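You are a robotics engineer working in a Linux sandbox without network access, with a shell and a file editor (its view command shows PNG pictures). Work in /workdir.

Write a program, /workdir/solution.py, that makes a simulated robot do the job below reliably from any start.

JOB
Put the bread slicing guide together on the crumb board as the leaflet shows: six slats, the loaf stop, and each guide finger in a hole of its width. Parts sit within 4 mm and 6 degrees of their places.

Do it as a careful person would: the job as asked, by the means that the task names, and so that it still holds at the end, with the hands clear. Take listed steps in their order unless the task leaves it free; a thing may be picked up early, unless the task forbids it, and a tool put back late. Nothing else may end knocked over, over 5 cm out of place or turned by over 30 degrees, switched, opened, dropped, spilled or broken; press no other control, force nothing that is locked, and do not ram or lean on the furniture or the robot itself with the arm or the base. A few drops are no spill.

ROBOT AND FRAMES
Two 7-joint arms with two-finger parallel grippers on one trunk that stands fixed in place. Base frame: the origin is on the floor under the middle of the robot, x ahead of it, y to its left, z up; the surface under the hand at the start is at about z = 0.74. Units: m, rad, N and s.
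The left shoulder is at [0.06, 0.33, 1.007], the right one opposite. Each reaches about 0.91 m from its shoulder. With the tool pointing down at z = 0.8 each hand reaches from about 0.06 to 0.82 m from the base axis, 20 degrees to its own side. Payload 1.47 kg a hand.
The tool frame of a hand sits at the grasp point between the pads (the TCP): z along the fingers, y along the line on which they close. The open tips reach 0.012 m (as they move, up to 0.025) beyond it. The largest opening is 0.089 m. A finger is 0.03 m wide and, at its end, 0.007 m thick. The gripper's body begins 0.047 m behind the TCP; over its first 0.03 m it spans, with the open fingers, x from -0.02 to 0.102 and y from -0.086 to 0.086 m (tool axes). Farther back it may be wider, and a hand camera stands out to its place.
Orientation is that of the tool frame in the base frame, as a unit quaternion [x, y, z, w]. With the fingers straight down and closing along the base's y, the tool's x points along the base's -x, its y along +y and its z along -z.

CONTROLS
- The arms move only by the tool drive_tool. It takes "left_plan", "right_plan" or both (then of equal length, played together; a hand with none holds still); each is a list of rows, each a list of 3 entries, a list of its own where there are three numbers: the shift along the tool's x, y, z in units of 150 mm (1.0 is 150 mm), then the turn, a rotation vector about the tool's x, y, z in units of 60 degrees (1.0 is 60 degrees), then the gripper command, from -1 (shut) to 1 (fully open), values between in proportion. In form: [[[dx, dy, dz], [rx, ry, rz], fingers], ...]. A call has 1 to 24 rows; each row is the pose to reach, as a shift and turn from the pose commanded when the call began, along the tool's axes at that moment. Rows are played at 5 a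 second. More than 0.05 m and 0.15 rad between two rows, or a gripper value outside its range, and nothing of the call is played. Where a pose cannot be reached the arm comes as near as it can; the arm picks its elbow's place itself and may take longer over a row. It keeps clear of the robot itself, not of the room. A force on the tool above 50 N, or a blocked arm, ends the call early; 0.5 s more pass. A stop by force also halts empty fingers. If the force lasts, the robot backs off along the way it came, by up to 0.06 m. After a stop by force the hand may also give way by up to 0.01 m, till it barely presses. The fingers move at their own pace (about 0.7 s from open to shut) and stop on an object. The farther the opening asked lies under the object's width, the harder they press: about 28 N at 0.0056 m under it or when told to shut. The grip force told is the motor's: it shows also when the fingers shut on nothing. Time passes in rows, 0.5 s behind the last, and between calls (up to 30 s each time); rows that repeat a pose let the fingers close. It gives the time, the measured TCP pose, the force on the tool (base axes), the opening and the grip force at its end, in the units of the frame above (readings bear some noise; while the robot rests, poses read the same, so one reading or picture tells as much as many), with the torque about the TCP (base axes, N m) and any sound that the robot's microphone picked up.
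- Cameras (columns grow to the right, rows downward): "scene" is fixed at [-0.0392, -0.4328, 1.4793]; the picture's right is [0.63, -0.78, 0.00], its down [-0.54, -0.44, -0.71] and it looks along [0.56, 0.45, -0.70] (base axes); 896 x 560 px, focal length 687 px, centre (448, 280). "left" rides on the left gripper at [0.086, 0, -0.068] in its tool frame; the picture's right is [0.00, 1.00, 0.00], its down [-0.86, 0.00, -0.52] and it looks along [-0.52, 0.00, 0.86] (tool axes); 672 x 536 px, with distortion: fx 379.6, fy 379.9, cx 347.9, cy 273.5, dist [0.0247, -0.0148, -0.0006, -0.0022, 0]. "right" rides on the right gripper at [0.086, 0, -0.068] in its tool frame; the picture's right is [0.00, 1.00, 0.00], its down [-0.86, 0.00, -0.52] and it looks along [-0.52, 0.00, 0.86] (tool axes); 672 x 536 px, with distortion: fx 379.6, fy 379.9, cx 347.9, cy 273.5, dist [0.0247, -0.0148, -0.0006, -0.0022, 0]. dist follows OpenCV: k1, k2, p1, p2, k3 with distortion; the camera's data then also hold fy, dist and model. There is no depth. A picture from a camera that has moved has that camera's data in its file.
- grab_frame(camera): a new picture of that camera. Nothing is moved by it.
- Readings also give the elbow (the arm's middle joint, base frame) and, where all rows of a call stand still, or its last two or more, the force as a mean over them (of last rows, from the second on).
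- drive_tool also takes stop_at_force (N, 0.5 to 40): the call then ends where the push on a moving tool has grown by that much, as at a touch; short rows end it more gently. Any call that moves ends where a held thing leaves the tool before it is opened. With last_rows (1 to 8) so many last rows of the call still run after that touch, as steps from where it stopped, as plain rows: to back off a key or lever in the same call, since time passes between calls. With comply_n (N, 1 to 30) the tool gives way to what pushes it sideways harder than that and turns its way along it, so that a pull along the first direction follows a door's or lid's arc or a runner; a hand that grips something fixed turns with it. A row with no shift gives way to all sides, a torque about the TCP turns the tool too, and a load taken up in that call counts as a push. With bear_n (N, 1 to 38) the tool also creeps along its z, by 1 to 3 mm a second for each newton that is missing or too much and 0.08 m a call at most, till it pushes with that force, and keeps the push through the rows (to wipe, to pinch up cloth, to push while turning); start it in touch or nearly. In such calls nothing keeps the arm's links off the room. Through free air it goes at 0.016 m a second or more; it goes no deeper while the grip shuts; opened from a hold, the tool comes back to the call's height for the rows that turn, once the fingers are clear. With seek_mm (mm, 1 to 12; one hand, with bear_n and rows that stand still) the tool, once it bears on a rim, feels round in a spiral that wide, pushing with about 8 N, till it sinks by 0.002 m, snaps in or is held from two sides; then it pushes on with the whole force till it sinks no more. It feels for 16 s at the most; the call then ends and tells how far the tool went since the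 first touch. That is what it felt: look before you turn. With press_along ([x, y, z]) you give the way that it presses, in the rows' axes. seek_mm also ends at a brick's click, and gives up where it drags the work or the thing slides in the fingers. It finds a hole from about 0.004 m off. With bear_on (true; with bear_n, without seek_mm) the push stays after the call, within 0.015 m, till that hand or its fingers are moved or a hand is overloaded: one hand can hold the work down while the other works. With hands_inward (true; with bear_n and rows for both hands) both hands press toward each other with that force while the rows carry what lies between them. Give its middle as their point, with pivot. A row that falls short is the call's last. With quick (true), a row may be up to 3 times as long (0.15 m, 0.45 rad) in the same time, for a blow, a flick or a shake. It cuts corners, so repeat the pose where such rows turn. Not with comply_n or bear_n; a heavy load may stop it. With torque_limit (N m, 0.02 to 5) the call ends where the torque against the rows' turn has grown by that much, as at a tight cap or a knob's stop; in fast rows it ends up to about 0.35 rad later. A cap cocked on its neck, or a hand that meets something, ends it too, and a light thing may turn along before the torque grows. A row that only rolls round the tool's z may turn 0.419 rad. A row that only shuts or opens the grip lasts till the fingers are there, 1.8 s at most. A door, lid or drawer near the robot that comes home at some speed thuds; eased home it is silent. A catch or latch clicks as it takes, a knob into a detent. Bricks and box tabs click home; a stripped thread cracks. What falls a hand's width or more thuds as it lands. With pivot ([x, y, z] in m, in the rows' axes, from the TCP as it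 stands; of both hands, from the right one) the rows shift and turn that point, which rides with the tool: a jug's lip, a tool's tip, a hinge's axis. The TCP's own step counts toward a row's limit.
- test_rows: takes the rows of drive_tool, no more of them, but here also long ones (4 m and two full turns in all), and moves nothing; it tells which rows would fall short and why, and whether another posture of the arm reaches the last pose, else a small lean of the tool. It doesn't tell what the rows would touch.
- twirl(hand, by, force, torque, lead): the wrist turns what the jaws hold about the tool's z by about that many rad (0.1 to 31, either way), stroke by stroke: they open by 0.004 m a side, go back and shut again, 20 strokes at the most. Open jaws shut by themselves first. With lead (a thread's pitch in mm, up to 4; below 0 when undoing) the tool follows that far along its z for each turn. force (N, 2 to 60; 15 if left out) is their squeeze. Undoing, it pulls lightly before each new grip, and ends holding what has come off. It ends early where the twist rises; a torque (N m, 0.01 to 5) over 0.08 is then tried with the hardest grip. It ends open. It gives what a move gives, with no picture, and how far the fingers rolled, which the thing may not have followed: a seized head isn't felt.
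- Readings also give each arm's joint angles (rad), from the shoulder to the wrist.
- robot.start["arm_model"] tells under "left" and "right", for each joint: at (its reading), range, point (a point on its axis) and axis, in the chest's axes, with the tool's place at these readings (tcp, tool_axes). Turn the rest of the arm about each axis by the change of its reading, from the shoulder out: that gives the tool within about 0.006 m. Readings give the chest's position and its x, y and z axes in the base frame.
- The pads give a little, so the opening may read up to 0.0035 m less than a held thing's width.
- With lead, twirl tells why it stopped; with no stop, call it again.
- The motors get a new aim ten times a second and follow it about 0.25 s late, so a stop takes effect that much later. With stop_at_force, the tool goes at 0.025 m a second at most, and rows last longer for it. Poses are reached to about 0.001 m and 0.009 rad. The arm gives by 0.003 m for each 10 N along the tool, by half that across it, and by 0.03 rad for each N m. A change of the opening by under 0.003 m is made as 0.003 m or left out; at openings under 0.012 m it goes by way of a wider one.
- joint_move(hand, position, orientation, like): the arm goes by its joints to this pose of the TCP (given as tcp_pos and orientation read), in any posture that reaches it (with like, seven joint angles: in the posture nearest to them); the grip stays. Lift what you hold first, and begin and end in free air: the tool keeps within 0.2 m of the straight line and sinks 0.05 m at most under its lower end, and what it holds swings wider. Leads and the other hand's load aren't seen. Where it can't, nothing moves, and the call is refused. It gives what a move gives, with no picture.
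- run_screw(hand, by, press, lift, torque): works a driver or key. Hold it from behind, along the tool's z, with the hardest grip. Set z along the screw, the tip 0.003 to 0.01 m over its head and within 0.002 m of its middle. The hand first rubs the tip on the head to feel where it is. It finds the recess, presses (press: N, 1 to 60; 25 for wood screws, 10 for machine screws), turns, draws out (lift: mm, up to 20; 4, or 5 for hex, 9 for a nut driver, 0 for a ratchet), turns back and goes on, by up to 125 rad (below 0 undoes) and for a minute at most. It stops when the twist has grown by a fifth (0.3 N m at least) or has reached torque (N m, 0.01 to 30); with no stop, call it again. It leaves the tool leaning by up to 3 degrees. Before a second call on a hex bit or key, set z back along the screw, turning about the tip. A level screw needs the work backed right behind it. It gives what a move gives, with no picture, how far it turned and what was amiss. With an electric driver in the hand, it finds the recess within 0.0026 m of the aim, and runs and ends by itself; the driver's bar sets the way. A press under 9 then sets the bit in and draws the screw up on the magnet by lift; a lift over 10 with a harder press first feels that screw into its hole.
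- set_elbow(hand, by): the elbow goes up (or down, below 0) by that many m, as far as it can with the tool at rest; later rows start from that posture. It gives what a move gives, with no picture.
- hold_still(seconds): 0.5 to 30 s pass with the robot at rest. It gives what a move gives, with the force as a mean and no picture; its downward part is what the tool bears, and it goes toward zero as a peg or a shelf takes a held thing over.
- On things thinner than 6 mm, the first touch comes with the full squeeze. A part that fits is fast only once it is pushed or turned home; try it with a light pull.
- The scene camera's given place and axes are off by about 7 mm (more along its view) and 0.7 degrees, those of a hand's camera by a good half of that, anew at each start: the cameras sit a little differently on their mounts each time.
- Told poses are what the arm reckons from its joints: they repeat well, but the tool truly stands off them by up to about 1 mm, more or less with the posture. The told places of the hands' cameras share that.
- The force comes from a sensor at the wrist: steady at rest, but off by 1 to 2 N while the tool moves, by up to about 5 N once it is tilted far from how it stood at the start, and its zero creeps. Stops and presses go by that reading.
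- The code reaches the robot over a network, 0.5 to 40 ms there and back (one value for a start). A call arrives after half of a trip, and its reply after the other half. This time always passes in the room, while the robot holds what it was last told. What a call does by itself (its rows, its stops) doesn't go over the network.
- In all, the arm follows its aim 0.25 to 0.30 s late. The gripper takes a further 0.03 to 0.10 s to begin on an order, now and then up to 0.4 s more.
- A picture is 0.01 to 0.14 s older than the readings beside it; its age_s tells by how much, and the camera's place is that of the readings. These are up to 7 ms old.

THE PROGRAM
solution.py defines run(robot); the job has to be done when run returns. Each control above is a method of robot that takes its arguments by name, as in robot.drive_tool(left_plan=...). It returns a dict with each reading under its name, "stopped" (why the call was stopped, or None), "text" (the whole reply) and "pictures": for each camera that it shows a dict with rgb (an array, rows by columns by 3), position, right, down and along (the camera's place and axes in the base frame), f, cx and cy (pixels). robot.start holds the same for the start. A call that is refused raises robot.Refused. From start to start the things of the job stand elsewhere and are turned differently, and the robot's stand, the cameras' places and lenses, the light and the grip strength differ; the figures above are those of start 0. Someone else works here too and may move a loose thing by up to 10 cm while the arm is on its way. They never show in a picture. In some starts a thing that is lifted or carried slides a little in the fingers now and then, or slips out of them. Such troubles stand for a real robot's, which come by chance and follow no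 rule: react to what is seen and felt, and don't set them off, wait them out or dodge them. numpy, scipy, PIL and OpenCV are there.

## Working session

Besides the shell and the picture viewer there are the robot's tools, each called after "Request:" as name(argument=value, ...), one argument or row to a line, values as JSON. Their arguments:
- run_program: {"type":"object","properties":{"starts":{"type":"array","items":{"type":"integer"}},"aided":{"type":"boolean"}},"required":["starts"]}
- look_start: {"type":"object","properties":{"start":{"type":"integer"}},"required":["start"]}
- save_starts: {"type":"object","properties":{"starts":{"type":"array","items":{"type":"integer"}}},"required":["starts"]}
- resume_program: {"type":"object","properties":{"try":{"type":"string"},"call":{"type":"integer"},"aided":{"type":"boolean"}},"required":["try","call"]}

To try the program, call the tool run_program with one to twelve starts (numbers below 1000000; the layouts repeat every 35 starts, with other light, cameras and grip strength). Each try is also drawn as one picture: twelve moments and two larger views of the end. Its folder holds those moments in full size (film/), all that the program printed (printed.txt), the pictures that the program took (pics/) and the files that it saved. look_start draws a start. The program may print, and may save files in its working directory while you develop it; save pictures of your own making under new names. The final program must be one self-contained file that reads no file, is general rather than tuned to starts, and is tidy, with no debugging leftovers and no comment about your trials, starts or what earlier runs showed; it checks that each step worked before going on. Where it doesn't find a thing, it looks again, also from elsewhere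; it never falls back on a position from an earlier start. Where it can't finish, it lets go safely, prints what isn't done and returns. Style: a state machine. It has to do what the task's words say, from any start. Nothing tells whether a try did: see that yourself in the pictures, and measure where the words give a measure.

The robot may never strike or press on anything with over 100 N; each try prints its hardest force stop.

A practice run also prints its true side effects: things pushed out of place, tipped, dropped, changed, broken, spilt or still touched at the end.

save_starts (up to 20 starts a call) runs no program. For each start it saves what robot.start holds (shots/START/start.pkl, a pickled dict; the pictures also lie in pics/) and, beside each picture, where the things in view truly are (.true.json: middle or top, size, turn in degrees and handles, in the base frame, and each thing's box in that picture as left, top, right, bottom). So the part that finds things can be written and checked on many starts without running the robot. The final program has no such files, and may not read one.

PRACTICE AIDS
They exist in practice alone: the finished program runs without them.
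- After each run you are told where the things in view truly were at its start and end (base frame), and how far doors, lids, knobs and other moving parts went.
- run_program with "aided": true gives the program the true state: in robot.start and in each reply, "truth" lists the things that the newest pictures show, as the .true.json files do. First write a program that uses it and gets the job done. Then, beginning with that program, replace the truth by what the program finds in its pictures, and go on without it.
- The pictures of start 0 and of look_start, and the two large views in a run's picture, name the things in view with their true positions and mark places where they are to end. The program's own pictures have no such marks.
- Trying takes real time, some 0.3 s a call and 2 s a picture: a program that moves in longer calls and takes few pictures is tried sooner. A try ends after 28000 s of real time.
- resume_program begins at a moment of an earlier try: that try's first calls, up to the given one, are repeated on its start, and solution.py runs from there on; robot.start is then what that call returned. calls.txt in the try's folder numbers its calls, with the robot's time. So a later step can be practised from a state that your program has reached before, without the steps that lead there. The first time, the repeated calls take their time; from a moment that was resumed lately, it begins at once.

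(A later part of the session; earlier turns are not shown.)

```bash
cd /workdir && cat src/dev.py; cat t42.py; cat t43.py; cat show.sh; cat ed.py; ls runs | tail -30
```

```text
# ================================================================ development hooks (left out of the final build)
import pickle as _pk, time as _tm, traceback as _tb
np.set_printoptions(precision=2, suppress=True, linewidth=200)
_D = dict(n=0, log=open('dev.txt', 'w'), truth=None, t=0, pics=[], job=None, state='', pic=None, drop=0)
def _log(*a):
    print('[%d %.0fs]' % (_D['n'], _D['t']), *a, file=_D['log'], flush=True)
def _tname(t): return t['name'].replace('board slat', 'slat')
def _held(truth):
    for h in _D['job'].hands:
        if h.load:
            want = (h.pose @ h.load.pose)[:3, 3]
            t = min((t for t in truth if _tname(t) == h.load.kind.name), key=lambda t: length(want - t['centre']), default=None)
            if t and length(want - t['centre']) < .07: _log('  T held', carry(invert(h.pose), np.array(t['centre'])) * 1e3, 'believed', h.load.pose[:3, 3] * 1e3, 'tilt', t.get('tilt'))
def _compare(job):
    for t in _D['truth'] or []:
        c = [p for p in job.scene.parts + [job.scene.board] if p.kind.name == _tname(t)]
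        e = min((length(p.position - t['centre']) for p in c), default=9)
        if e > .0035 and _tname(t) in [k.name for k in list(PARTS) + [BOARD]]: _log('  T MISMATCH %.1f' % (e * 1e3), t['name'], t['centre'], 'yaw', t.get('yaw'), 'tilt', t.get('tilt'))
class _Robot:
    def __init__(s, r): s.r, s.start, s.Refused = r, r.start, r.Refused
    def __getattr__(s, name):
        def call(**k):
            _D['n'] += 1
            R = getattr(s.r, name)(**k); _D['t'] = R.get('time', _D['t'])
            if R.get('truth'):
                _D['truth'] = R['truth']
                if name == 'grab_frame': _held(R['truth'])
            if R.get('stopped') and 'changed by as much' not in R['stopped']: _log('  stopped:', R['stopped'][:250])
            if 'heard' in R.get('text', ''): _log('  text:', [l for l in R['text'].split('\n') if 'heard' in l])
            if name != 'grab_frame': _D['last'] = R
            return R
        return call
def _vec(T): return np.r_[T[:3, 3] * 1e3, np.degrees(turn_of(T))]
def _snap(job):
    sc = job.scene
    return [(t.kind.name, t.pose.copy(), None if t.seat is None else t.seat.step or 0) for t in [sc.board] + sc.fixtures + sc.racks + sc.parts]
_look = Hand.look
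def _look2(self, *a, **k):
    s = _look(self, *a, **k); j = _D['job']
    _D['pics'].append(dict(n=_D['n'], hand=self.name, state=_D['state'], opening=self.opening, hidden=tuple(s.hidden), mount_error=self.mount_error, told_mount=self.told_mount,
                           load=self.load and (self.load.kind.name, self.load.pose.copy()), scene=_snap(j), truth=_D['truth'], tint=self.table_tint, light=self.table_light,
                           part=j.move and (j.move.part.kind.name, j.move.part.pose.copy())))
    _pk.dump(_D['pics'], open('pics.pkl', 'wb')); return s
Hand.look = _look2
_measure = measure
def measure(kind, guess, shots, *a, **k):
    f = _measure(kind, guess, shots, *a, **k)
    if _D['state'] not in ('locate', 'calibrate'): _log('  measure', kind.name, _vec(invert(guess) @ f.pose), 'support %.2f (%d of %d)' % (f.support, f.agreeing, f.sought))
    return f
_shows = Scene.shows
def _shows2(self, part, shots, *a):
    if _D['state'] != 'locate': _log('  shows %.2f' % min(s.agreement(part.kind, part.pose, self.boxes(part)) for s in shots))
    return _shows(self, part, shots, *a)
Scene.shows = _shows2
def _desc(p): return '%s %s up%s' % (p.kind.name, p.position.round(3).tolist(), p.pose[2, :3].round(2).tolist())
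def _wrap(name):
    f = getattr(Job, name)
    def g(self):
        _D['state'] = name; _D['job'] = self; t = _tm.process_time()
        try: r = f(self)
        except Exception as e:
            _log(name, 'RAISED', repr(e))
            if not isinstance(e, Setback): _log('UNEXPECTED', _tb.format_exc())
            if 'fell short' in repr(e):
                _log('   ', _D['last']['text'][:300].replace('\n', ' | '))
                for h in self.hands: _log('   ', h.name, _vec(h.pose), h.joints, np.array(h.posture(h.pose).joints(h.side)))
            raise
        m = self.move; x = ''
        if name in ('choose', 'put_back') and r.__name__ == 'approach' and isinstance(m, Nudge):
            x = 'NUDGE %s %s way %s pick %s' % (m.hand.name, _desc(m.part), m.way * 1e3, _vec(m.part.pose @ m.pick))
        elif name == 'choose' and r.__name__ == 'approach':
            T = m.seat.pose @ m.grasp
            x = '%s %s -> step %s %s lean %.0f cost %.2f open %.0f grasp %s' % (m.hand.name, _desc(m.part), m.seat.step, (m.seat.local[:2, 3] * 1e3).round().tolist() + [m.seat.hold[1]], np.degrees(np.arccos(-T[2, 2].clip(-1, 1))), m.cost, m.opening * 1e3, m.grasp[:3, 3] * 1e3)
            x += ' skew %.0f' % np.degrees(min(difference(m.pick, s @ m.grasp)[1] for s in m.part.kind.symmetries))
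        if name == 'grip': x = 'width %.1f' % (m.hand.opening * 1e3) + ' joints off ' + str(m.hand.joints - m.hand.posture(m.hand.pose).joints(m.hand.side))
        if name == 'locate':
            sc = self.scene; _compare(self)
            x = 'board %s parts %d open %d suspects %s loose %s' % (_vec(sc.board.pose), len(sc.parts), len(sc.open_seats()), np.round(sc.suspects, 3).tolist(), [_desc(p) for p in sc.parts if not p.seat and (p.kind in FINGERS or abs(p.pose[2, 2]) < .99 or p in sc.strays())])
            _pk.dump(_snap(self), open('scene%d.pkl' % _D['n'], 'wb'))
        if name == 'report': _compare(self); x = 'open %d' % len(self.scene.open_seats())
        _log(name, '(%.1f)' % (_tm.process_time() - t), x); return r
    g.__name__ = name; setattr(Job, name, g)
for _n in 'withdraw survey look_closely calibrate locate choose approach grip put_back nudge carry align insert release recover put_down report'.split(): _wrap(_n)
_feel = Hand.feel
def _feel2(self, goal, force):
    r = _feel(self, goal, force); L = _D['last']
    if _D['state'] == 'insert' or r: _log('  feel: off goal', (self.pose - goal)[:3, 3] * 1e3, 'force', np.array(L[self.name + '_force']), 'width %.1f' % (self.opening * 1e3))
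    return r
Hand.feel = _feel2
_weight = Hand.weight
def _weight2(self):
    w = _weight(self)
    if self.asked_opening == 0: _log('  weight %.2f width %.1f' % (w - _D['tare'], self.opening * 1e3), _D['job'].move.part.kind.name)
    _D['tare'] = w; return w
Hand.weight = _weight2
_drag = Hand.drag
def _drag2(self, way):
    p = self.pose; _drag(self, way); _log('  drag', (self.pose - p)[:3, 3] * 1e3, _D['last']['text'][:400].replace('\n', ' | '))
Hand.drag = _drag2
_follow = Hand.follow
def _follow2(self, path, pace=0.04):
    """Practice only: lets the load fall somewhere on the way, to exercise the recovery."""
    rng = _D['rng']
    if self.load and _D['state'] in ('carry', 'align') and rng.random() < _D['drop'] * min(1, .25 + difference(path[0], path[-1])[0] / .2):
        cut = rng.integers(2, len(path) + 1); _follow(self, path[:cut], pace)
        self.set_opening(self.opening + .012); self.set_opening(0)
        _log('  DEV DROP at', (self.pose @ self.load.pose)[:3, 3] * 1e3); raise Setback('dev drop')
    return _follow(self, path, pace)
Hand.follow = _follow2
def run(robot):
    r = _Robot(robot); r.start = dict(r.start)
    if 'left' not in r.start.get('pictures', {}) or 'right' not in r.start['pictures']:
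        r.start['pictures'] = {c: robot.grab_frame(camera=c)['pictures'][c] for c in ('left', 'right')}
        r.start.update({k: v for k, v in robot.hold_still(seconds=0.5).items() if k != 'pictures'})
    _D['rng'] = np.random.default_rng(int(r.start['pictures']['left']['rgb'].sum()) + _D.get('seed', 0))
    try:
        job = _D['job'] = Job(r)
        if 'resume' in _D: _D['resume'](job)
        job.run()
    except Exception:
        _log(_tb.format_exc()); raise
exec(open('/workdir/off.py').read())
R=Run(sys.argv[1]); ims=[]
for p in R.P:
    if p['load'] and p['state'] in('carry','align') and int(sys.argv[2])<=p['n']<=int(sys.argv[3]):
        s=R.shot(p['n']); k=ALLK[p['load'][0]]; T=s.tool@p['load'][1]; sc=R.scene(p['n'])
        s.hidden=jaw_boxes(p['opening']).grown(.0012); s.classify()
        raw=cv2.resize(bgr(s),None,fx=3,fy=3,interpolation=cv2.INTER_CUBIC); im=edges_full(s,k,T,sc.boxes(),4,3)
        for i in (raw,im):
            i=i[600:1500,800:1300].copy(); cv2.putText(i,'%d %s'%(p['n'],p['state']),(5,25),0,.8,(0,0,255),2); ims.append(i)
grid(ims[:8],4)
import re,glob,sys,collections,numpy as np
S=collections.defaultdict(lambda:[0,0])
for run in sys.argv[1:]:
  for f in glob.glob(f'runs/{run}_start*/dev.txt'):
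    kind=None; first=False; fits=[]; off=None; table=False
    L=open(f).read().split('\n')
    for i,l in enumerate(L):
        m=re.search(r'choose \(.*?\) (left|right) (.*?) \[.*step (\w+)',l)
        if m: kind=m.group(2); first=True; fits=[]; table=m.group(3)=='None'; held=False
        if '] grip (' in l: held=True; fits=[]
        m=re.search(r'measure (.*?) \[(.*?)\] support ([\d.]+) \((\d+) of (\d+)\)',l)
        if m and m.group(1)==kind: fits.append((float(m.group(3)),int(m.group(5))))
        if '] insert (' in l and first and not table:
            nxt=next((x for x in L[i+1:] if re.search(r'\] (release|carry|recover)',x)),'')
            ok='release' in nxt; first=False
            s=max(x[1] for x in fits[-3:]); k='finger' if 'finger' in kind else kind
            key=(k,'<24' if s<24 else '<28' if s<28 else '>=28'); S[key][0]+=1; S[key][1]+=not ok
for k in sorted(S): print(k,'first insertions %d, jammed %d'%tuple(S[k]))
show () 
{ 
    awk -v a=$2 -v b=$3 '{n=substr($1,2)+0; if(n>=a&&n<=b) print}' runs/$1/dev.txt | cut -c1-${4:-200}
}
def sub(p,a,b):
    s=open(p).read(); assert s.count(a)==1,(p,a,s.count(a)); open(p,'w').write(s.replace(a,b))
def between(p,a,b,new):
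    s=open(p).read(); i=s.index(a); j=s.index(b,i) if b else len(s); open(p,'w').write(s[:i]+new+s[j:])
P1,P2,P3,P4,P5,P6,P7=sorted(__import__('glob').glob('/workdir/src/p[0-9]*.py')); DEV='/workdir/src/dev.py'
026_start132
027_start200
027_start201
027_start202
027_start203
027_start204
027_start205
027_start206
027_start207
027_start208
027_start209
027_start210
027_start211
028_start215
028_start216
028_start219
028_start221
028_start224
028_start229
028_start231
028_start237
028_start239
028_start240
028_start243
028_start246
029_start216
029_start229
029_start237
029_start246
030_start237
```

```bash
cd /workdir && cat off.py; . ./show.sh; grep -n "wide" runs/029_start237/dev.txt | cut -c1-220 | head -60
```

```text
# offline harness (dev only)
import pickle,glob,json,sys,time
for _f in sorted(glob.glob('/workdir/src/p[0-9]*.py')): exec(compile(open(_f).read(),_f,'exec'))
np.set_printoptions(precision=4,suppress=True,linewidth=170)
class FakeRobot:
    class Refused(Exception): pass
    def __init__(s,n): s.start=pickle.load(open(f'/workdir/shots/{n%35}/start.pkl','rb'))
def load_survey(run):
    n=int(run.split('start')[-1]); r=FakeRobot(n)
    hands=[Hand(r,'left',1),Hand(r,'right',-1)]; shots=[]
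    for name,op,P,*rest in pickle.load(open(f'/workdir/runs/{run}/survey.pkl','rb')):
        h=hands[name=='right']; h.opening=op; shots.append(Shot(h,P,jaw_boxes(op).grown(.0012)))
    return n,hands,shots
def truth(n):
    th={}
    for c in ['scene','left','right']:
        for t in json.load(open(f'/workdir/shots/{n%35}/pics/000_{c}.true.json'))['things']: th[(t['name'],tuple(t['centre']))]=t
    return list(th.values())
PAL=np.array([(0,0,0),(200,120,60),(30,40,130),(60,200,240),(255,255,255),(80,80,80),(255,0,255)],np.uint8)
def grid(ims,cols,sc=1,name='r'):
    ims=[cv2.resize(i,None,fx=sc,fy=sc,interpolation=cv2.INTER_AREA if sc<1 else cv2.INTER_CUBIC) for i in ims]
    while len(ims)%cols: ims.append(np.zeros_like(ims[0]))
    cv2.imwrite(f'/workdir/pics/{name}.png',np.vstack([np.hstack(ims[i:i+cols]) for i in range(0,len(ims),cols)]))
def bgr(s): return s.image[...,::-1].astype(np.uint8).copy()
SIGNS=np.array(list(itertools.product((-1,1),repeat=3)))
def draw(im,s,kind,place,col=(0,0,255),k=1):
    c=carry(place,SIGNS*kind.half)
    if carry(invert(s.camera),c)[:,2].min()<.01: return
    for i in range(8):
        for j in range(i):
            if abs(SIGNS[i]-SIGNS[j]).sum()==2:
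                p=(s.project(np.linspace(c[i],c[j],8))+.5)*k-.5
                cv2.polylines(im,[(p*8).astype(np.int32)],False,col,1,cv2.LINE_AA,3)
def yaw_of(T): return np.degrees(np.arctan2(T[1,0],T[0,0]))
NONE=Boxes(np.zeros((0,4,4)),np.zeros((0,3)),np.zeros(0,int))
RUNS=['006_start1','006_start3']+[f'007_start{n}' for n in (5,6,11,14,16,19,26,29,33,23)]
def load_cal(run):
    n,hands,shots=load_survey(run); B,E=pickle.load(open('/workdir/cals.pkl','rb'))[run]
    for h,e in zip(hands,E): h.mount_error=e
    return n,hands,shots,B
def show_edges(s,kind,place,blockers=None,reach=2,k=4,W=640,H=480,centre=None):
    im=cv2.resize(bgr(s),None,fx=k,fy=k,interpolation=cv2.INTER_CUBIC)
    pts,pix,nrm,found,_=s.find_edges(kind,place,NONE if blockers is None else blockers,reach)
    for p,q,n,f in zip(s.project(carry(place,pts)),pix,nrm,found):
        a=tuple(((p+.5)*k).astype(int)); b=tuple(((q+.5)*k).astype(int))
        if f: cv2.line(im,a,b,(0,255,255)); cv2.circle(im,b,2,(0,255,0) if abs(dot(p-q,n))<1.2 else (0,255,255),-1)
        cv2.circle(im,a,1,(0,0,255) if f else (255,0,255),-1 if f else 2)
    u,v=np.clip(s.project(place[:3,3] if centre is None else centre),0,[671,535]); u,v=int(u*k),int(v*k)
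    return np.pad(im,((H//2,H//2),(W//2,W//2),(0,0)))[v:v+H,u:u+W]
KN={'board slat':SLAT,'loaf stop':STOP,'narrow guide finger':NARROW,'medium guide finger':MEDIUM,'wide guide finger':WIDE,'crumb board':BOARD}
def true_scene(n):
    r=FakeRobot(n); hands=[Hand(r,'left',1),Hand(r,'right',-1)]; hands[0].partner,hands[1].partner=hands[::-1]; sc=Scene(); T=truth(n)
    P=lambda t:pose(t['centre'],UP*np.radians(t['yaw']))
    sc.board.pose=[P(t) for t in T if t['name']=='crumb board'][0]
    sc.parts=[Thing(KN[t['name']],P(t)) for t in T if t['name'] in('board slat','loaf stop')]
    L=[t for t in T if 'narrow' in t['name'] and t['centre'][1]>0.05]; R=[t for t in T if 'finger' in t['name'] and t['centre'][1]<0.05]
    a=np.radians(L[0]['yaw']); c=np.mean([t['centre'] for t in L],0)-.06*np.array([np.cos(a),np.sin(a),0]); d=np.mean([t['centre'] for t in R],0)
    for c,a,kinds in((c,a,(WIDE,MEDIUM,MEDIUM,WIDE,NARROW,NARROW)),(d,np.radians(R[0]['yaw']),(NARROW,MEDIUM,WIDE,NARROW,WIDE,MEDIUM))):
        rack=Thing(RACK,pose([c[0],c[1],.754],UP*a)); sc.racks.append(rack)
        for (x,y),k in zip(RACK_HOLES,kinds):
            s=Seat(rack,k,pose((x,y,RACK_FLOOR))); sc.holes.append(s); sc.parts.append(Thing(k,s.pose,s))
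    foot=pickle.load(open('/workdir/leaflets.pkl','rb')).get(n)
    if foot is None:
        front=max(carry(p.pose,p.kind.corners)[:,0].max() for p in sc.parts+sc.racks+[sc.board] if abs(p.position[1])<.27)
        foot=pose((front+.115,0,.743))
    sc.fixtures=[Thing(LEAFLET_FOOT,foot),Thing(LEAFLET,foot@LEAFLET_ON_FOOT)]
    sc.chart=Chart.__new__(Chart); sc.chart.grid=np.stack(np.meshgrid(Chart.XS,Chart.YS,TABLE_Z,indexing='ij'),-1)[:,:,0]
    x0=min(carry(p.pose,p.kind.corners)[:,0].min() for p in sc.parts+[sc.board])-.02; g=sc.chart.grid
    sc.chart.table=((g[...,0]>x0)&(g[...,0]<x0+.72)&(abs(g[...,1])<.6)).astype(np.float32)
    return sc,hands

ALLK={k.name:k for k in (SLAT,STOP,NARROW,MEDIUM,WIDE,BOARD,RACK,LEAFLET,LEAFLET_FOOT)}
class Run:
    def __init__(s,run):
        s.dir=f'/workdir/runs/{run}'; s.n=int(run.split('start')[-1].split('_')[0])
        s.P=pickle.load(open(s.dir+'/pics.pkl','rb'))
        s.files=sorted((f for f in glob.glob(s.dir+'/pics/*.png') if '/000_' not in f and 'scene' not in f),key=lambda f:int(f.split('/')[-1].split('_')[0]))[-len(s.P):]
        r=FakeRobot(s.n); s.hands=[Hand(r,'left',1),Hand(r,'right',-1)]
    def idx(s,n): return [i for i,p in enumerate(s.P) if p['n']==n][0]
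    def between(s,a,b): return [s.shot(p['n']) for p in s.P if a<=p['n']<=b]
    def rec(s,n): return s.P[s.idx(n)]
    def shot(s,n):
        i=s.idx(n); p=s.P[i]; pic=json.load(open(s.files[i][:-3]+'json')); pic={k:np.array(v) if isinstance(v,list) else v for k,v in pic.items()}
        pic['rgb']=cv2.imread(s.files[i])[...,::-1]
        h=s.hands[p['hand']=='right']; h.told_mount=p['told_mount']; h.mount_error=p['mount_error']; h.opening=p['opening']; h.table_tint=p['tint']; h.table_light=p['light']
        return Shot(h,pic,Boxes(*p['hidden']))
    def scene(s,n):
        sc=Scene()
        for name,T,step in s.rec(n)['scene']:
            k=ALLK[name]
            if k is BOARD: sc.board.pose=T
            elif k is RACK: sc.racks.append(Thing(k,T))
            elif k in PARTS:
                seat=min((q for q in sc.seats if q.kind is k),key=lambda q:length(q.pose[:3,3]-T[:3,3])) if step else None
                sc.parts.append(Thing(k,T,seat))
            else: sc.fixtures.append(Thing(k,T))
        return sc
def edges_full(s,kind,place,blockers=None,reach=2,k=1.5,im=None):
    if im is None: im=cv2.resize(bgr(s),None,fx=k,fy=k,interpolation=cv2.INTER_CUBIC)
    pts,pix,nrm,found,_=s.find_edges(kind,place,NONE if blockers is None else blockers,reach)
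    for p,q,n,f in zip(s.project(carry(place,pts)),pix,nrm,found):
        a=tuple(((p+.5)*k).astype(int)); b=tuple(((q+.5)*k).astype(int))
        if f: cv2.line(im,a,b,(0,255,255)); cv2.circle(im,b,2,(0,255,0) if abs(dot(p-q,n))<1.2 else (0,255,255),-1)
        else: cv2.circle(im,a,2,(255,0,255),-1)
    return im
def survey_at(R,n):
    """shots of the survey that ended with the locate at call n, with the final calibration"""
    i=max(k for k,p in enumerate(R.P) if p['n']<=n); j=i
    while j>0 and R.P[j-1]['state'] in('survey','look_closely') and not (R.P[j]['state']=='survey' and R.P[j-1]['state']=='look_closely'): j-=1
    shots=[R.shot(p['n']) for p in R.P[j:i+1]]
    for h in R.hands:
        c=[p for p in R.P[i+1:] if p['hand']==h.name and abs(p['mount_error']-np.eye(4)).max()>0]
        if c: h.mount_error=c[0]['mount_error']
    for s in shots: s.classify()
    return shots
def scene_from(snap):
    sc=Scene()
    for name,T,step in snap:
        k=ALLK[name]
        if k is BOARD: sc.board.pose=T
        elif k is RACK: sc.racks.append(Thing(k,T)); sc.holes+=[Seat(sc.racks[-1],NARROW,pose((x,y,RACK_FLOOR))) for x,y in RACK_HOLES]
        elif k in PARTS:
            seat=None
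            if step is not None:
                seat=min((q for q in (sc.seats if step else sc.holes)),key=lambda q:length(q.pose[:3,3]-T[:3,3]))
                if not step: seat=Seat(seat.holder,k,seat.floor)
            sc.parts.append(Thing(k,T,seat))
        else: sc.fixtures.append(Thing(k,T))
    return sc
def located(R,n): return scene_from(pickle.load(open(R.dir+'/scene%d.pkl'%n,'rb')))
def crop(s,kind,place,blockers=None,reach=3,k=3,W=300,H=300):
    im=edges_full(s,kind,place,blockers,reach,k); u,v=((np.clip(s.project(place[:3,3]),0,[671,535])+.5)*k).astype(int)
    return np.pad(im,((H//2,H//2),(W//2,W//2),(0,0)))[v:v+H,u:u+W]
def in_view(s,p): u=s.project(p); return (u>0).all() and (u<[672,536]).all()
230:[490 692s] choose (0.5) left wide guide finger [0.716, 0.331, 0.798] up[-0.0, -0.0, 1.0] -> step 4 [-18.0, 80.0, 2] lean 0 cost 0.22 open 32 grasp [ 0.   -0.   51.42] skew 0
233:[494 701s]   measure wide guide finger [-0.    0.07 -0.02 -0.   -0.   -0.05] support 0.88 (28 of 32)
234:[494 701s]   measure wide guide finger [-0.    0.07 -0.02 -0.01 -0.   -0.05] support 0.87 (27 of 32)
236:[496 702s]   measure wide guide finger [ 0.02  0.11 -0.03  0.    0.    0.01] support 0.87 (27 of 32)
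237:[496 702s]   measure wide guide finger [ 0.02  0.11 -0.03  0.    0.    0.01] support 0.85 (27 of 32)
240:[505 713s]   weight 0.40 width 12.0 wide guide finger
242:[508 717s]   measure wide guide finger [ 0.04 -0.12  0.1  -0.07 -0.05 -0.  ] support 0.59 (12 of 15)
243:[508 717s]   measure wide guide finger [ 3.24  0.17  1.75  0.11 -1.64  0.09] support 0.65 (13 of 17)
244:[508 717s]   measure wide guide finger [ 3.26  0.17  1.77  0.12 -1.65  0.09] support 0.70 (14 of 17)
245:[510 718s]   measure wide guide finger [ 0.19 -0.07  0.17 -0.08 -0.11  0.  ] support 0.71 (15 of 20)
246:[510 718s]   measure wide guide finger [ 1.86 -0.21  0.67 -0.36 -1.74  0.2 ] support 0.81 (17 of 20)
247:[510 718s]   measure wide guide finger [ 1.84 -0.21  0.66 -0.36 -1.73  0.2 ] support 0.81 (17 of 20)
256:[521 731s]   measure wide guide finger [-0.    0.01  0.1  -0.02 -0.04  0.  ] support 0.81 (17 of 21)
257:[521 731s]   measure wide guide finger [ 2.13  0.18  0.72  0.12 -2.15  0.06] support 0.85 (18 of 22)
258:[521 731s]   measure wide guide finger [ 2.16  0.17  0.73  0.12 -2.17  0.06] support 0.85 (18 of 22)
267:[530 742s]   measure wide guide finger [-0.11  0.05 -0.    0.05  0.02 -0.  ] support 0.75 (16 of 21)
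268:[530 742s]   measure wide guide finger [-0.08  0.11 -0.12  0.26 -0.52 -0.21] support 0.74 (16 of 21)
269:[530 742s]   measure wide guide finger [ 0.34 -0.2  -0.39 -0.38 -1.8   0.21] support 0.89 (19 of 22)
278:[541 755s]   measure wide guide finger [-0.17 -0.21  0.03 -0.08  0.02 -0.01] support 0.90 (19 of 22)
279:[541 755s]   measure wide guide finger [-0.79 -0.2  -0.68 -0.3  -0.95  0.07] support 0.87 (19 of 22)
280:[541 755s]   measure wide guide finger [-0.86 -0.19 -0.71 -0.29 -0.93  0.07] support 0.87 (19 of 22)
289:[552 768s]   measure wide guide finger [-0.2  -0.04 -0.06 -0.02  0.04 -0.  ] support 0.88 (19 of 22)
290:[552 768s]   measure wide guide finger [-0.94 -0.01 -0.8  -0.13 -0.78  0.11] support 0.85 (18 of 22)
291:[552 768s]   measure wide guide finger [-1.43  0.02 -0.92 -0.09 -0.26  0.12] support 0.83 (18 of 22)
300:[563 781s]   measure wide guide finger [-0.08 -0.03 -0.02 -0.03 -0.01 -0.  ] support 0.85 (18 of 22)
301:[563 781s]   measure wide guide finger [ 0.03 -0.06 -0.41 -0.19 -1.33  0.16] support 0.88 (19 of 22)
302:[563 781s]   measure wide guide finger [-0.52 -0.02 -0.59 -0.15 -0.89  0.16] support 0.87 (19 of 22)
311:[571 792s] carry RAISED Setback('the wide guide finger cannot be brought into its seat')
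318:[631 881s] locate (5.6) board [ 595.17   52.45  755.99    0.09   -0.11 -121.86] parts 19 open 12 suspects [] loose ['wide guide finger [0.53, -0.16, 0.793] up[0.0, -0.0, 1.0]']
319:[631 881s] choose (0.4) left wide guide finger [0.664, 0.395, 0.798] up[0.0, -0.0, 1.0] -> step 4 [-18.0, 80.0, 2] lean 0 cost 0.22 open 32 grasp [ 0.   -0.   51.42] skew 0
322:[635 891s]   measure wide guide finger [-0.04  0.13 -0.03  0.   -0.   -0.04] support 0.93 (30 of 32)
323:[635 891s]   measure wide guide finger [-0.04  0.13 -0.03  0.   -0.   -0.04] support 0.93 (30 of 32)
325:[637 893s]   measure wide guide finger [-0.12  0.53 -0.01 -0.02 -0.01  0.08] support 0.91 (29 of 31)
326:[637 893s]   measure wide guide finger [-0.12  0.53 -0.02 -0.02 -0.01  0.09] support 0.91 (29 of 31)
329:[645 902s]   weight 0.30 width 12.0 wide guide finger
331:[649 911s]   measure wide guide finger [-0.13  0.04  0.26  0.04  0.02  0.  ] support 0.66 (13 of 16)
332:[649 911s]   measure wide guide finger [ 3.7   0.39  2.21  0.29 -2.05  0.17] support 0.81 (16 of 18)
333:[649 911s]   measure wide guide finger [ 3.74  0.4   2.21  0.3  -2.07  0.18] support 0.81 (16 of 18)
342:[660 924s]   measure wide guide finger [ 0.08 -0.22  0.14 -0.06 -0.05 -0.01] support 0.57 (11 of 16)
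343:[660 924s]   measure wide guide finger [ 3.62  0.12  1.89  0.04 -1.78  0.13] support 0.76 (16 of 18)
344:[660 924s]   measure wide guide finger [ 3.63  0.12  1.9   0.04 -1.78  0.13] support 0.76 (16 of 18)
353:[671 937s]   measure wide guide finger [ 0.02 -0.05  0.05 -0.05 -0.06 -0.  ] support 0.74 (16 of 22)
354:[671 937s]   measure wide guide finger [ 1.04  0.01  0.08 -0.07 -1.74  0.08] support 0.73 (16 of 22)
355:[671 937s]   measure wide guide finger [ 1.02  0.02  0.08 -0.06 -1.71  0.07] support 0.73 (16 of 22)
356:[673 938s]   measure wide guide finger [-0.09 -0.03  0.01  0.   -0.   -0.01] support 0.68 (15 of 22)
357:[673 938s]   measure wide guide finger [-0.43 -0.06 -0.48 -0.04 -0.7  -0.13] support 0.64 (13 of 22)
358:[673 938s]   measure wide guide finger [-0.59 -0.08 -0.54 -0.08 -0.59 -0.1 ] support 0.65 (14 of 22)
359:[675 939s]   measure wide guide finger [-0.04 -0.02  0.03 -0.01 -0.03 -0.  ] support 0.70 (15 of 21)
360:[675 939s]   measure wide guide finger [-0.18 -0.03 -0.4   0.01 -0.89 -0.15] support 0.68 (15 of 21)
361:[675 939s]   measure wide guide finger [-0.16 -0.02 -0.38  0.02 -0.89 -0.16] support 0.68 (15 of 21)
362:[677 940s]   measure wide guide finger [-0.2  -0.07 -0.04 -0.04  0.04 -0.01] support 0.45 (13 of 29)
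363:[677 940s]   measure wide guide finger [-6.18 -0.6  -3.28 -0.56  1.66 -0.28] support 1.00 (29 of 29)
364:[677 940s]   measure wide guide finger [-6.18 -0.59 -3.28 -0.56  1.65 -0.28] support 1.00 (29 of 29)
373:[688 954s]   measure wide guide finger [-0.16  0.01  0.    0.04  0.06 -0.  ] support 0.90 (19 of 22)
374:[688 954s]   measure wide guide finger [-0.7  -0.01 -0.02  0.02  0.71 -0.08] support 0.94 (20 of 22)
375:[688 954s]   measure wide guide finger [-0.72 -0.01 -0.08  0.02  0.73 -0.08] support 0.94 (20 of 22)
384:[699 967s]   measure wide guide finger [ 0.06  0.01  0.13  0.   -0.05 -0.  ] support 0.85 (18 of 22)
385:[699 967s]   measure wide guide finger [ 1.06  0.04  0.27  0.   -1.37  0.03] support 0.82 (18 of 22)
386:[699 967s]   measure wide guide finger [ 1.09  0.04  0.29  0.   -1.37  0.03] support 0.85 (18 of 22)
395:[708 978s]   measure wide guide finger [ 0.06 -0.01  0.06  0.   -0.03 -0.  ] support 0.86 (18 of 21)
```

```bash
cd /workdir && cat src/p5_plan.py
```

```text
# ---------------------------------------------------------------- planning

TRAVEL_Z = 0.875
HOVER = 0.008
RELEASE_ROOM = 0.008
LEAST_GAP = 0.0012
MAX_TILT = np.radians(62)
REGRIP_COST = 2.5
MAX_RESTS = 12
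HEADINGS = np.radians(np.arange(0, 360, 15))

# Turns (yaw, roll) of the tool against a part's faces. Being light, a loose part follows the closing jaws.
SQUARE = ((0.0, 0.0),)
ASKEW = tuple(itertools.product(np.radians(np.arange(-50, 51, 10)), np.radians((0, -10, 10))))

# Ways to put a part on the table, the best first: its upright axis, and a roll from which it falls flat.
STANCES = {SLAT: ((2, 0), (0, 0.7), (0, -0.7)), STOP: ((2, 0), (1, 0), (0, 0)),
           **dict.fromkeys(FINGERS, ((2, 0), (0, 0), (1, 0)))}

Grasps = namedtuple("Grasps", "poses widths patches costs")
Move = namedtuple("Move", "hand part pick opening grasp width seat cost")
Nudge = namedtuple("Nudge", "hand part pick opening way")


@functools.lru_cache(maxsize=None)
def grasps_for(kind, axis, in_row):
    """Ways to hold a part from above while it stands with that axis upright, as tool poses in its own frame.

    With each go the width between the pads, the middle of their patch on the part, and a cost.
    In a row of fingers the jaws have room only across the row.
    """
    stance, half = kind.resting(axis)
    pad = np.array(list(itertools.product(np.arange(-9.5, 10) / 10 * PAD_HALF_WIDTH, [0],
                                          np.arange(-25.5, 0) / 26 * PAD_LENGTH)))
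    cell = 2 * PAD_HALF_WIDTH * PAD_LENGTH / len(pad)
    sets = []
    for heading in np.pi / 2 * np.arange(0, 4, 2 if in_row else 1):
        ahead = np.array([np.cos(heading), np.sin(heading), 0])
        width, span = 2 * np.abs(np.cross(UP, ahead)) @ half, np.abs(ahead) @ half
        if width > MAX_OPENING - RELEASE_ROOM:
            continue
        offsets = np.arange(-12, 13) * max(0.002, span / 8)
        lean, depth, offset = np.array(list(itertools.product(
            np.radians(np.arange(-30, 61, 10)), (0.0085, 0.013, 0.019, 0.026), offsets))).T
        height = 2 * half[2] - depth + PAD_HALF_WIDTH * np.abs(np.sin(lean))
        tips = invert(stance) @ tool_pose(offset[:, None] * ahead + height[:, None] * UP, heading, lean)
        points = pad @ np.swapaxes(tips[:, :3, :3], 1, 2) + tips[:, None, :3, 3]
        touching = (np.abs(points) < kind.half - 0.0005).all(2)
        area = np.maximum(touching.sum(1), 0.1) * cell
        patches = (points * touching[..., None]).sum(1) * cell / area[:, None]
        poses = tips @ pose(-UP * tip_of(width))
        costs = (0.4 * np.abs(lean) + 0.8 * np.maximum(-lean, 0) + 60e-6 / area
                 + 8 * length((patches @ stance[:3, :3].T)[:, :2]) + 4 * np.abs(offset))
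        behind = Boxes(*(field[4:] for field in hand_boxes(width + 0.004)))
        good = (area > 45e-6) & (depth < 2 * half[2] - 0.002) & (kind.boxes.clearance(behind, poses) > 0)
        sets.append([field[good] for field in (poses, np.full(len(poses), width), patches, costs)])
    return Grasps(*(np.concatenate(field) for field in zip(*sets)))


def presses_on(part):
    """Tool poses at which the shut fingertips rest on a part, the best first: upright, high up and near its middle."""
    half, up = part.kind.half, np.abs(part.pose[2, :3]).argmax()
    across, along = (axis for axis in np.argsort(half) if axis != up)
    side, end, heading, lean = np.array(list(itertools.product(
        (0, -1, 1), np.linspace(-0.85, 0.85, 7), HEADINGS, np.radians(np.arange(0, 61, 15))))).T
    points = np.zeros((len(side), 3))
    points[:, up], points[:, across], points[:, along] = np.sign(part.pose[2, up]), side, end
    points = carry(part.pose, points * half)
    tools = tool_pose(points, heading, lean) @ pose(np.outer(lean > 0, (PAD_HALF_WIDTH, 0, 0)) - UP * tip_of(0))
    return tools[np.argsort(0.3 * lean + 0.3 * np.abs(side) + 0.1 * np.abs(end) - 40 * points[:, 2])]


def yaw_and_tilt(tool):
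    """Splits a tool's turn away from fingers down into a turn about the vertical and a tilt."""
    turn = tool @ invert(FINGERS_DOWN)
    yaw = np.arctan2(turn[1, 0] - turn[0, 1], turn[0, 0] + turn[1, 1])
    return yaw, turn_of(pose(turn=-UP * yaw) @ turn)


def straight(start, goal):
    """Closely spaced poses on the straight way from one pose to another."""
    distance, angle = difference(start, goal)
    shares = np.linspace(0, 1, int(max(distance / 0.008, angle / 0.04)) + 2)[:, None]
    turns = pose(turn=shares * turn_of(invert(start) @ goal))
    return shifted(start @ turns, shares * (goal[:3, 3] - start[:3, 3]))


def drawn_in(hand, tools):
    """The poses, moved level toward the shoulder where the arm is too short for them."""
    for _ in range(4):
        span = hand.posture(tools).wrist - hand.shoulder
        level = span * [1, 1, 0]
        excess = length(level) - np.sqrt(np.maximum((MAX_STRETCH - 0.001) ** 2 - span[..., 2] ** 2, 0))
        tools = shifted(tools, -np.maximum(excess, 0)[..., None] * unit(level))
    return tools


def raised(tools, body, height=TRAVEL_Z):
    """The poses, moved straight up till a body of boxes on the tool is over a height."""
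    return shifted(tools, np.multiply.outer(np.maximum(height - body.lowest(tools), 0), UP))


def free_room(hand, tools, body, obstacles):
    """Least gap from the obstacles to hand and forearm, for each of the tool poses."""
    return np.minimum(obstacles.clearance(body, tools), obstacles.gaps(hand.posture(tools).forearm, FOREARM_HALF))


def route(hand, start, goal, body, obstacles, low=False):
    """A clear way in three legs (up, across, down) for a body of boxes on the tool, or None.

    The gap that it keeps shrinks toward its ends. A load is carried low, so that it could not fall far.
    """
    (first_yaw, first_tilt), (last_yaw, last_tilt) = yaw_and_tilt(start), yaw_and_tilt(goal)
    turn = wrap(last_yaw - first_yaw)
    share = np.linspace(0, 1, 64)[:, None]
    bulge = np.sin(np.pi * share)
    line = start[:3, 3] + share * (goal[:3, 3] - start[:3, 3])
    tilts = first_tilt + share * (last_tilt - first_tilt)
    heights = TRAVEL_Z + np.array((-0.08, -0.04, 0, 0.05) if low else (0, 0.05, -0.04, -0.08))
    for detour, height, sweep in itertools.product((0, 0.5, 1), heights, (turn, turn - np.copysign(2 * np.pi, turn))):
        places = line + 0.1 * detour * bulge * unit((hand.shoulder - line) * [1, 1, 0])
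        across = pose(places, UP * (first_yaw + share * sweep)) @ pose(turn=tilts * (1 - detour * bulge)) @ FINGERS_DOWN
        across = raised(across, body, height)
        legs = [drawn_in(hand, leg) for leg in (straight(start, across[0]), across, straight(across[-1], goal))]
        path = np.concatenate(legs)
        if hand.posture(path).reachable().all():
            gone, left = (length((path - end)[:, :2, 3]) + 0.1 * difference(end, path)[1] for end in (start, goal))
            needed = np.minimum(np.minimum(0.5 * gone - 0.001, 0.4 * left + 0.0005), 0.012)
            if (free_room(hand, path, body, obstacles) > needed).all():
                return legs
    return None


def over_seat(seat, tools):
    """From the tool poses at which a part sits in a seat, those at which it hovers over it."""
    return shifted(tools, UP * (seat.depth + HOVER))


def out_of_place(part, tools):
    """From the tool poses at which a part is gripped, those at which it has just been lifted free."""
    if part.seat:
        return over_seat(part.seat, tools)
    return shifted(tools, UP * (HOVER if part.kind.on_table(part.pose) else HOVER + 2 * BOARD.half[2]))


def clear_of(part, tool, opening):
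    """From a tool pose with the jaws round a part, the one at which they have been drawn off it upward."""
    top = part.position[2] + np.abs(part.pose[2, :3]) @ part.kind.half
    way = UP - tool[2, 1] * tool[:3, 1]
    return shifted(tool, way / way[2] * max(top + 0.012 - jaw_boxes(opening).lowest(tool), 0))


def lookout(move):
    """The tool pose, high over the part, from which it is looked at before it is taken."""
    over = clear_of(move.part, move.part.pose @ move.pick, move.opening)
    return drawn_in(move.hand, raised(over, hand_boxes(MAX_OPENING)))


def room_to_release(hand, tools, width, obstacles):
    return np.minimum(free_room(hand, tools, hand_boxes(width), obstacles),
                      obstacles.clearance(hand_boxes(width + RELEASE_ROOM), tools))


class Picks:
    """The tool poses at which a hand can take a part, with the number of the grasp and a cost for each.

    A square finger that still stands keeps the way round that it has, like the wider ones.
    """

    def __init__(self, hand, part, grasps, skews, shunned):
        self.hand, self.part = hand, part
        sides = part.pose @ (HALF_TURNS if abs(part.pose[2, 2]) > 0.99 else part.kind.symmetries)[:, None]
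        square = sides @ grasps.poses
        steep = square[..., 2, 2] < -np.cos(MAX_TILT)
        square, numbers = square[steep], np.nonzero(steep)[1]
        patches = (sides @ pose(grasps.patches))[steep][:, :3, 3]
        found = []
        for yaw, roll in SQUARE if part.seat else skews:
            turn = pose(turn=UP * yaw) @ pose(turn=roll * unit(np.cross(square[:, :3, 1], UP)))
            tools = pose(patches) @ turn @ pose(-patches) @ square
            good = hand.reaches(tools) & hand.reaches(out_of_place(part, tools))
            costs = 0.3 * np.arccos(-tools[:, 2, 2].clip(-1, 1)) + 2 * abs(yaw) + 3 * abs(roll) + hand.strain(tools)
            found.append((tools[good], numbers[good], costs[good]))
        self.tools, self.numbers, self.costs = (np.concatenate(field) for field in zip(*found))
        for tool in shunned:
            self.costs += 0.7 * ((length((self.tools - tool)[:, :3, 3]) < 0.015)
                                 & ((self.tools[:, :3, :3] * tool[:3, :3]).sum((1, 2)) > 2.9))
        self.openings, self.rooms = np.zeros(len(self.tools)), np.full(len(self.tools), np.inf)

    def check_room(self, indices, width, others):
        """Works out for some of the poses the best opening to come down with, and the gap that it leaves."""
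        indices = indices[np.isinf(self.rooms[indices])]
        tools, everything = self.tools[indices], Boxes.join([others, self.part.boxes])
        openings = np.minimum(width + np.array([0.020, 0.014, 0.009, 0.006, 0.030, 0.042, 0.060]), MAX_OPENING)
        rooms = np.array([everything.clearance(jaw_boxes(opening), tools) for opening in openings])
        self.openings[indices] = openings[np.minimum(rooms, 0.005).argmax(0)]
        self.rooms[indices] = np.minimum(rooms.max(0), free_room(self.hand, tools, hand_boxes(width), others))


class Planner:
    """Chooses which part goes next, by which hand and which grasp, for the scene as it stands now.

    Shunned tool poses are those of earlier grips: if a part is still there, it is better taken in another way.
    """

    def __init__(self, scene, hands, shunned=()):
        self.scene, self.hands = scene, hands
        self.picks = functools.lru_cache(None)(
            lambda hand, part, hold, skews: Picks(hand, part, grasps_for(*hold), skews, shunned))
        self.place_costs = functools.lru_cache(None)(self.costs_at)

    def next_move(self, may_nudge):
        """The next move, for a stray part if there is one.

        It seats a part if it can, else lays it where it can be gripped better, or else drags it there.
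        """
        pairs, strays = self.ranked_pairs(), self.scene.strays()
        for parts in (strays, dict.fromkeys(part for part, _ in pairs if part not in strays)):
            chosen = [(part, seat) for part, seat in pairs if part in parts]
            firsts = [next(pair for pair in chosen if pair[0] is part) for part in dict(chosen)]
            loose = [part for part in parts if not part.seat]
            moves = (plan(part, seat, skews) for plan, options in (
                (self.best_move, chosen), (self.relay, firsts), (self.relay, [(part, None) for part in loose]))
                for skews in (SQUARE, ASKEW) for part, seat in options)
            nudges = (self.nudge(part, self.drag_ways(part)) for part in loose if may_nudge)
            move = next(filter(None, itertools.chain(moves, nudges)), None)
            if move:
                return move
        raise Setback("no way was found to bring the next part to its seat")

    def ranked_pairs(self):
        """Parts and due seats, first those pairs that leave the arms' reach enough for the other seats."""
        due, ranked = self.scene.due_seats(), []
        for kind in dict.fromkeys(seat.kind for seat in due):
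            seats = [seat for seat in self.scene.open_seats() if seat.kind is kind]
            parts = [part for part in self.scene.spare_parts() if part.kind is kind]
            costs = np.array([[self.rough_cost(part, seat) for seat in seats] for part in parts])
            for (row, part), (column, seat) in itertools.product(enumerate(parts), enumerate(seats)):
                if seat in due:
                    rest = np.delete(np.delete(costs, row, 0), column, 1)
                    total = costs[row, column] + rest[linear_sum_assignment(rest)].sum()
                    regret = total - costs[linear_sum_assignment(costs)].sum()
                    ranked.append((regret + 0.1 * costs[row, column], part, seat))
        return [(part, seat) for _, part, seat in sorted(ranked, key=lambda entry: entry[0])]

    def rough_cost(self, part, seat):
        """The cost of bringing a part to a seat, by reach alone; more if that takes a second grip or hand."""
        costs = [2 * REGRIP_COST]
        for hand in self.hands:
            if part.position[1] * hand.side > 0 and np.isfinite(self.place_costs(hand, seat)).any():
                costs.append(REGRIP_COST + length(part.position - hand.shoulder))
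            costs.append(self.move_costs(hand, part, seat, SQUARE).min(initial=np.inf))
        return min(costs)

    @staticmethod
    def costs_at(hand, seat):
        """The cost of each grasp at a seat; infinite where the arm does not reach."""
        grasps = grasps_for(*seat.hold)
        tools = seat.pose @ grasps.poses
        reached = hand.reaches(tools) & hand.reaches(over_seat(seat, tools))
        return np.where(reached, grasps.costs + hand.strain(tools), np.inf)

    def move_costs(self, hand, part, seat, skews):
        """The cost of each pick for a seat; infinite where it is known not to work."""
        picks = self.picks(hand, part, seat.hold, skews)
        return np.where(picks.rooms > LEAST_GAP, picks.costs + self.place_costs(hand, seat)[picks.numbers], np.inf)

    def is_blocked(self, seat, part):
        return self.scene.boxes(part, seat.holder).gaps(seat.pose, seat.kind.half) < LEAST_GAP

    def best_move(self, part, seat, skews):
        moves = [] if self.is_blocked(seat, part) else [self.move_by(hand, part, seat, skews) for hand in self.hands]
        return min(filter(None, moves), key=lambda move: move.cost, default=None)

    def move_by(self, hand, part, seat, skews):
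        """The cheapest clear way for one hand to bring a part to a seat, or None."""
        grasps, picks = grasps_for(*seat.hold), self.picks(hand, part, seat.hold, skews)
        costs, others = self.move_costs(hand, part, seat, skews), self.scene.obstacles(hand, part)
        order, tries = np.argsort(costs)[:np.isfinite(costs).sum()], 0
        for batch in np.array_split(order, len(order) // 300 + 1):
            moves = []
            for width in np.unique(grasps.widths[picks.numbers[batch]]):
                chosen = batch[grasps.widths[picks.numbers[batch]] == width]
                picks.check_room(chosen, width, others)
                chosen = chosen[picks.rooms[chosen] > LEAST_GAP]
                rooms = room_to_release(hand, seat.pose @ grasps.poses[picks.numbers[chosen]], width, others)
                moves += [Move(hand, part, invert(part.pose) @ picks.tools[index], picks.openings[index],
                               grasps.poses[picks.numbers[index]], width, seat,
                               costs[index] + 0.0006 / room + 0.0006 / picks.rooms[index])
                          for index, room in zip(chosen, rooms) if room > LEAST_GAP]
            for move in sorted(moves, key=lambda move: move.cost)[:4]:
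                if self.has_access(move, others) and self.has_route(move, others):
                    return move
                tries += 1
            if tries > 12:
                break
        return None

    @staticmethod
    def has_access(move, others):
        """Whether the way to the part is clear."""
        hand, part, high = move.hand, move.part, lookout(move)
        everything = Boxes.join([others, part.boxes])
        descent = drawn_in(hand, straight(high, clear_of(part, part.pose @ move.pick, move.opening)))
        return (free_room(hand, descent, hand_boxes(move.opening), everything).min() > 0.0005
                and route(hand, hand.gateway(high), high, hand_boxes(MAX_OPENING), everything))

    @staticmethod
    def has_route(move, others):
        """Whether the way from the part to its seat is clear."""
        part, seat = move.part, move.seat
        loaded = Boxes.join([hand_boxes(move.width), part.kind.boxes.at(invert(move.grasp))])
        start, goal = out_of_place(part, part.pose @ move.pick), over_seat(seat, seat.pose @ move.grasp)
        return route(move.hand, start, goal, loaded, others)

    def relay(self, part, seat, skews):
        """A move that puts a part down elsewhere on the table; with a seat, so that it can go there next."""
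        if seat and not self.is_within_reach(seat, part):
            return None
        for _, rests in itertools.groupby(self.resting_places(part), key=lambda rest: rest.hold):
            rests = (rest for rest in rests if self.could_take(part, rest, skews)
                     and (seat is None or self.rough_cost(Thing(part.kind, rest.pose), seat) < REGRIP_COST))
            for rest in itertools.islice(rests, MAX_RESTS):
                first = self.best_move(part, rest, skews)
                if first and (seat is None or self.could_go_on(part, Thing(part.kind, rest.pose), seat)):
                    return first
        return None

    def is_within_reach(self, seat, part):
        """Whether some hand has the reach and the room to let a part go in a seat."""
        grasps = grasps_for(*seat.hold)
        for hand, width in itertools.product(self.hands, np.unique(grasps.widths)):
            tools = seat.pose @ grasps.poses[(grasps.widths == width) & np.isfinite(self.place_costs(hand, seat))]
            if len(tools) and room_to_release(hand, tools, width, self.scene.obstacles(hand, part)).max() > LEAST_GAP:
                return not self.is_blocked(seat, part)
        return False

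    def could_take(self, part, rest, skews):
        """Whether some hand might still take a part so as to put it into a resting place."""
        return any(np.isfinite(self.move_costs(hand, part, rest, skews)).any() for hand in self.hands)

    def could_go_on(self, part, resting, seat):
        parts = self.scene.parts
        self.scene.parts = [resting if other is part else other for other in parts]
        move = self.best_move(resting, seat, SQUARE)
        self.scene.parts = parts
        return move is not None

    def remoteness(self, places):
        """How far some places lie from the middle of the work."""
        return length(places[..., :3, 3] - self.scene.board.position * [0.8, 0.5, 1])

    def resting_places(self, part):
        """Yields clear places on the table, stance by stance, first those with room and near the middle of the work."""
        kind, others = part.kind, self.scene.boxes(part)
        spots = self.scene.chart.roomy_spots(0.09)
        floors = pose(spots[:, None], np.outer(np.pi * np.arange(4) / 4, UP)).reshape(-1, 4, 4)
        for axis, roll in STANCES[kind]:
            stance, half = kind.resting(axis)
            tipped = floors @ pose(UP * half[1] * abs(np.sin(roll)), (roll, 0, 0))
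            gaps = others.gaps(tipped @ stance, kind.half, enough=0.06)
            for index in np.argsort(self.remoteness(floors) - 3 * gaps)[:100]:
                if gaps[index] > 0.02 and not self.scene.is_cramped(kind, tipped[index] @ stance):
                    yield Seat(TABLE, kind, invert(TABLE.pose) @ tipped[index], axis=axis)

    def drag_ways(self, part):
        """Level shifts along which a lying part can slide, first those that end with room and near the work."""
        if np.abs(part.pose[2, :3]) @ part.kind.half > 0.03:
            return []
        directions = pose(turn=np.outer(HEADINGS, UP))[:, :3, 0]
        ways = np.concatenate([size * directions for size in (0.02, 0.05, 0.09)])
        places = shifted(part.pose, ways[:, None] * np.linspace(0, 1, 10)[:, None])
        gaps = self.scene.boxes(part).gaps(places, part.kind.half, enough=0.06)
        spots = self.scene.chart.roomy_spots(0.05)
        inside = length(spots[:, None, :2] - places[:, -1, :2, 3]).min(0) < 0.03
        good = inside & (gaps.min(1) > np.minimum(gaps[:, 0], 0.002) - 0.0005)
        return ways[good][np.argsort((self.remoteness(places[:, -1]) - 5 * gaps[:, -1])[good])]

    def nudge(self, part, ways):
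        """A clear press on a part that drags it along the earliest of the ways, or None."""
        options, body = [], hand_boxes(0)
        for hand in self.hands:
            others, tools = self.scene.obstacles(hand, part), presses_on(part)
            tools = tools[hand.reaches(tools) & hand.reaches(out_of_place(part, tools))]
            options.append((hand, others, tools[free_room(hand, tools, body, others) > LEAST_GAP]))
        for way, (hand, others, tools) in itertools.product(ways, options):
            for share in (1, 0.75, 0.5, 0.25):
                moved = shifted(tools, share * way)
                tools = tools[hand.reaches(moved) & (free_room(hand, moved, body, others) > LEAST_GAP)]
            for tool in tools[:5]:
                nudge = Nudge(hand, part, invert(part.pose) @ tool, 0, way)
                if self.has_access(nudge, others):
                    return nudge
        return None

    def placement(self, move, seats):
        """The move of a held part, made to fit how it lies in the hand: to one of the seats, or else the table."""
        hand, part = move.hand, move.part
        others, grasps = self.scene.obstacles(hand), HALF_TURNS @ invert(hand.load.pose)
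        for seat in itertools.chain(seats, self.resting_places(part)):
            if seat.kind is part.kind and not self.is_blocked(seat, part):
                tools = seat.pose @ grasps
                good = ((tools[:, 2, 2] < -np.cos(MAX_TILT + 0.2)) & hand.posture(tools).reachable()
                        & (room_to_release(hand, tools, hand.opening, others) > 0.0002))
                for grasp in sorted(grasps[good], key=lambda grasp: difference(hand.pose, seat.pose @ grasp)[1]):
                    if route(hand, hand.pose, over_seat(seat, seat.pose @ grasp), hand.body(), others):
                        return move._replace(grasp=grasp, seat=seat)
        raise Setback(f"no place was found for the {part.kind.name} in the {hand.name} hand")
```

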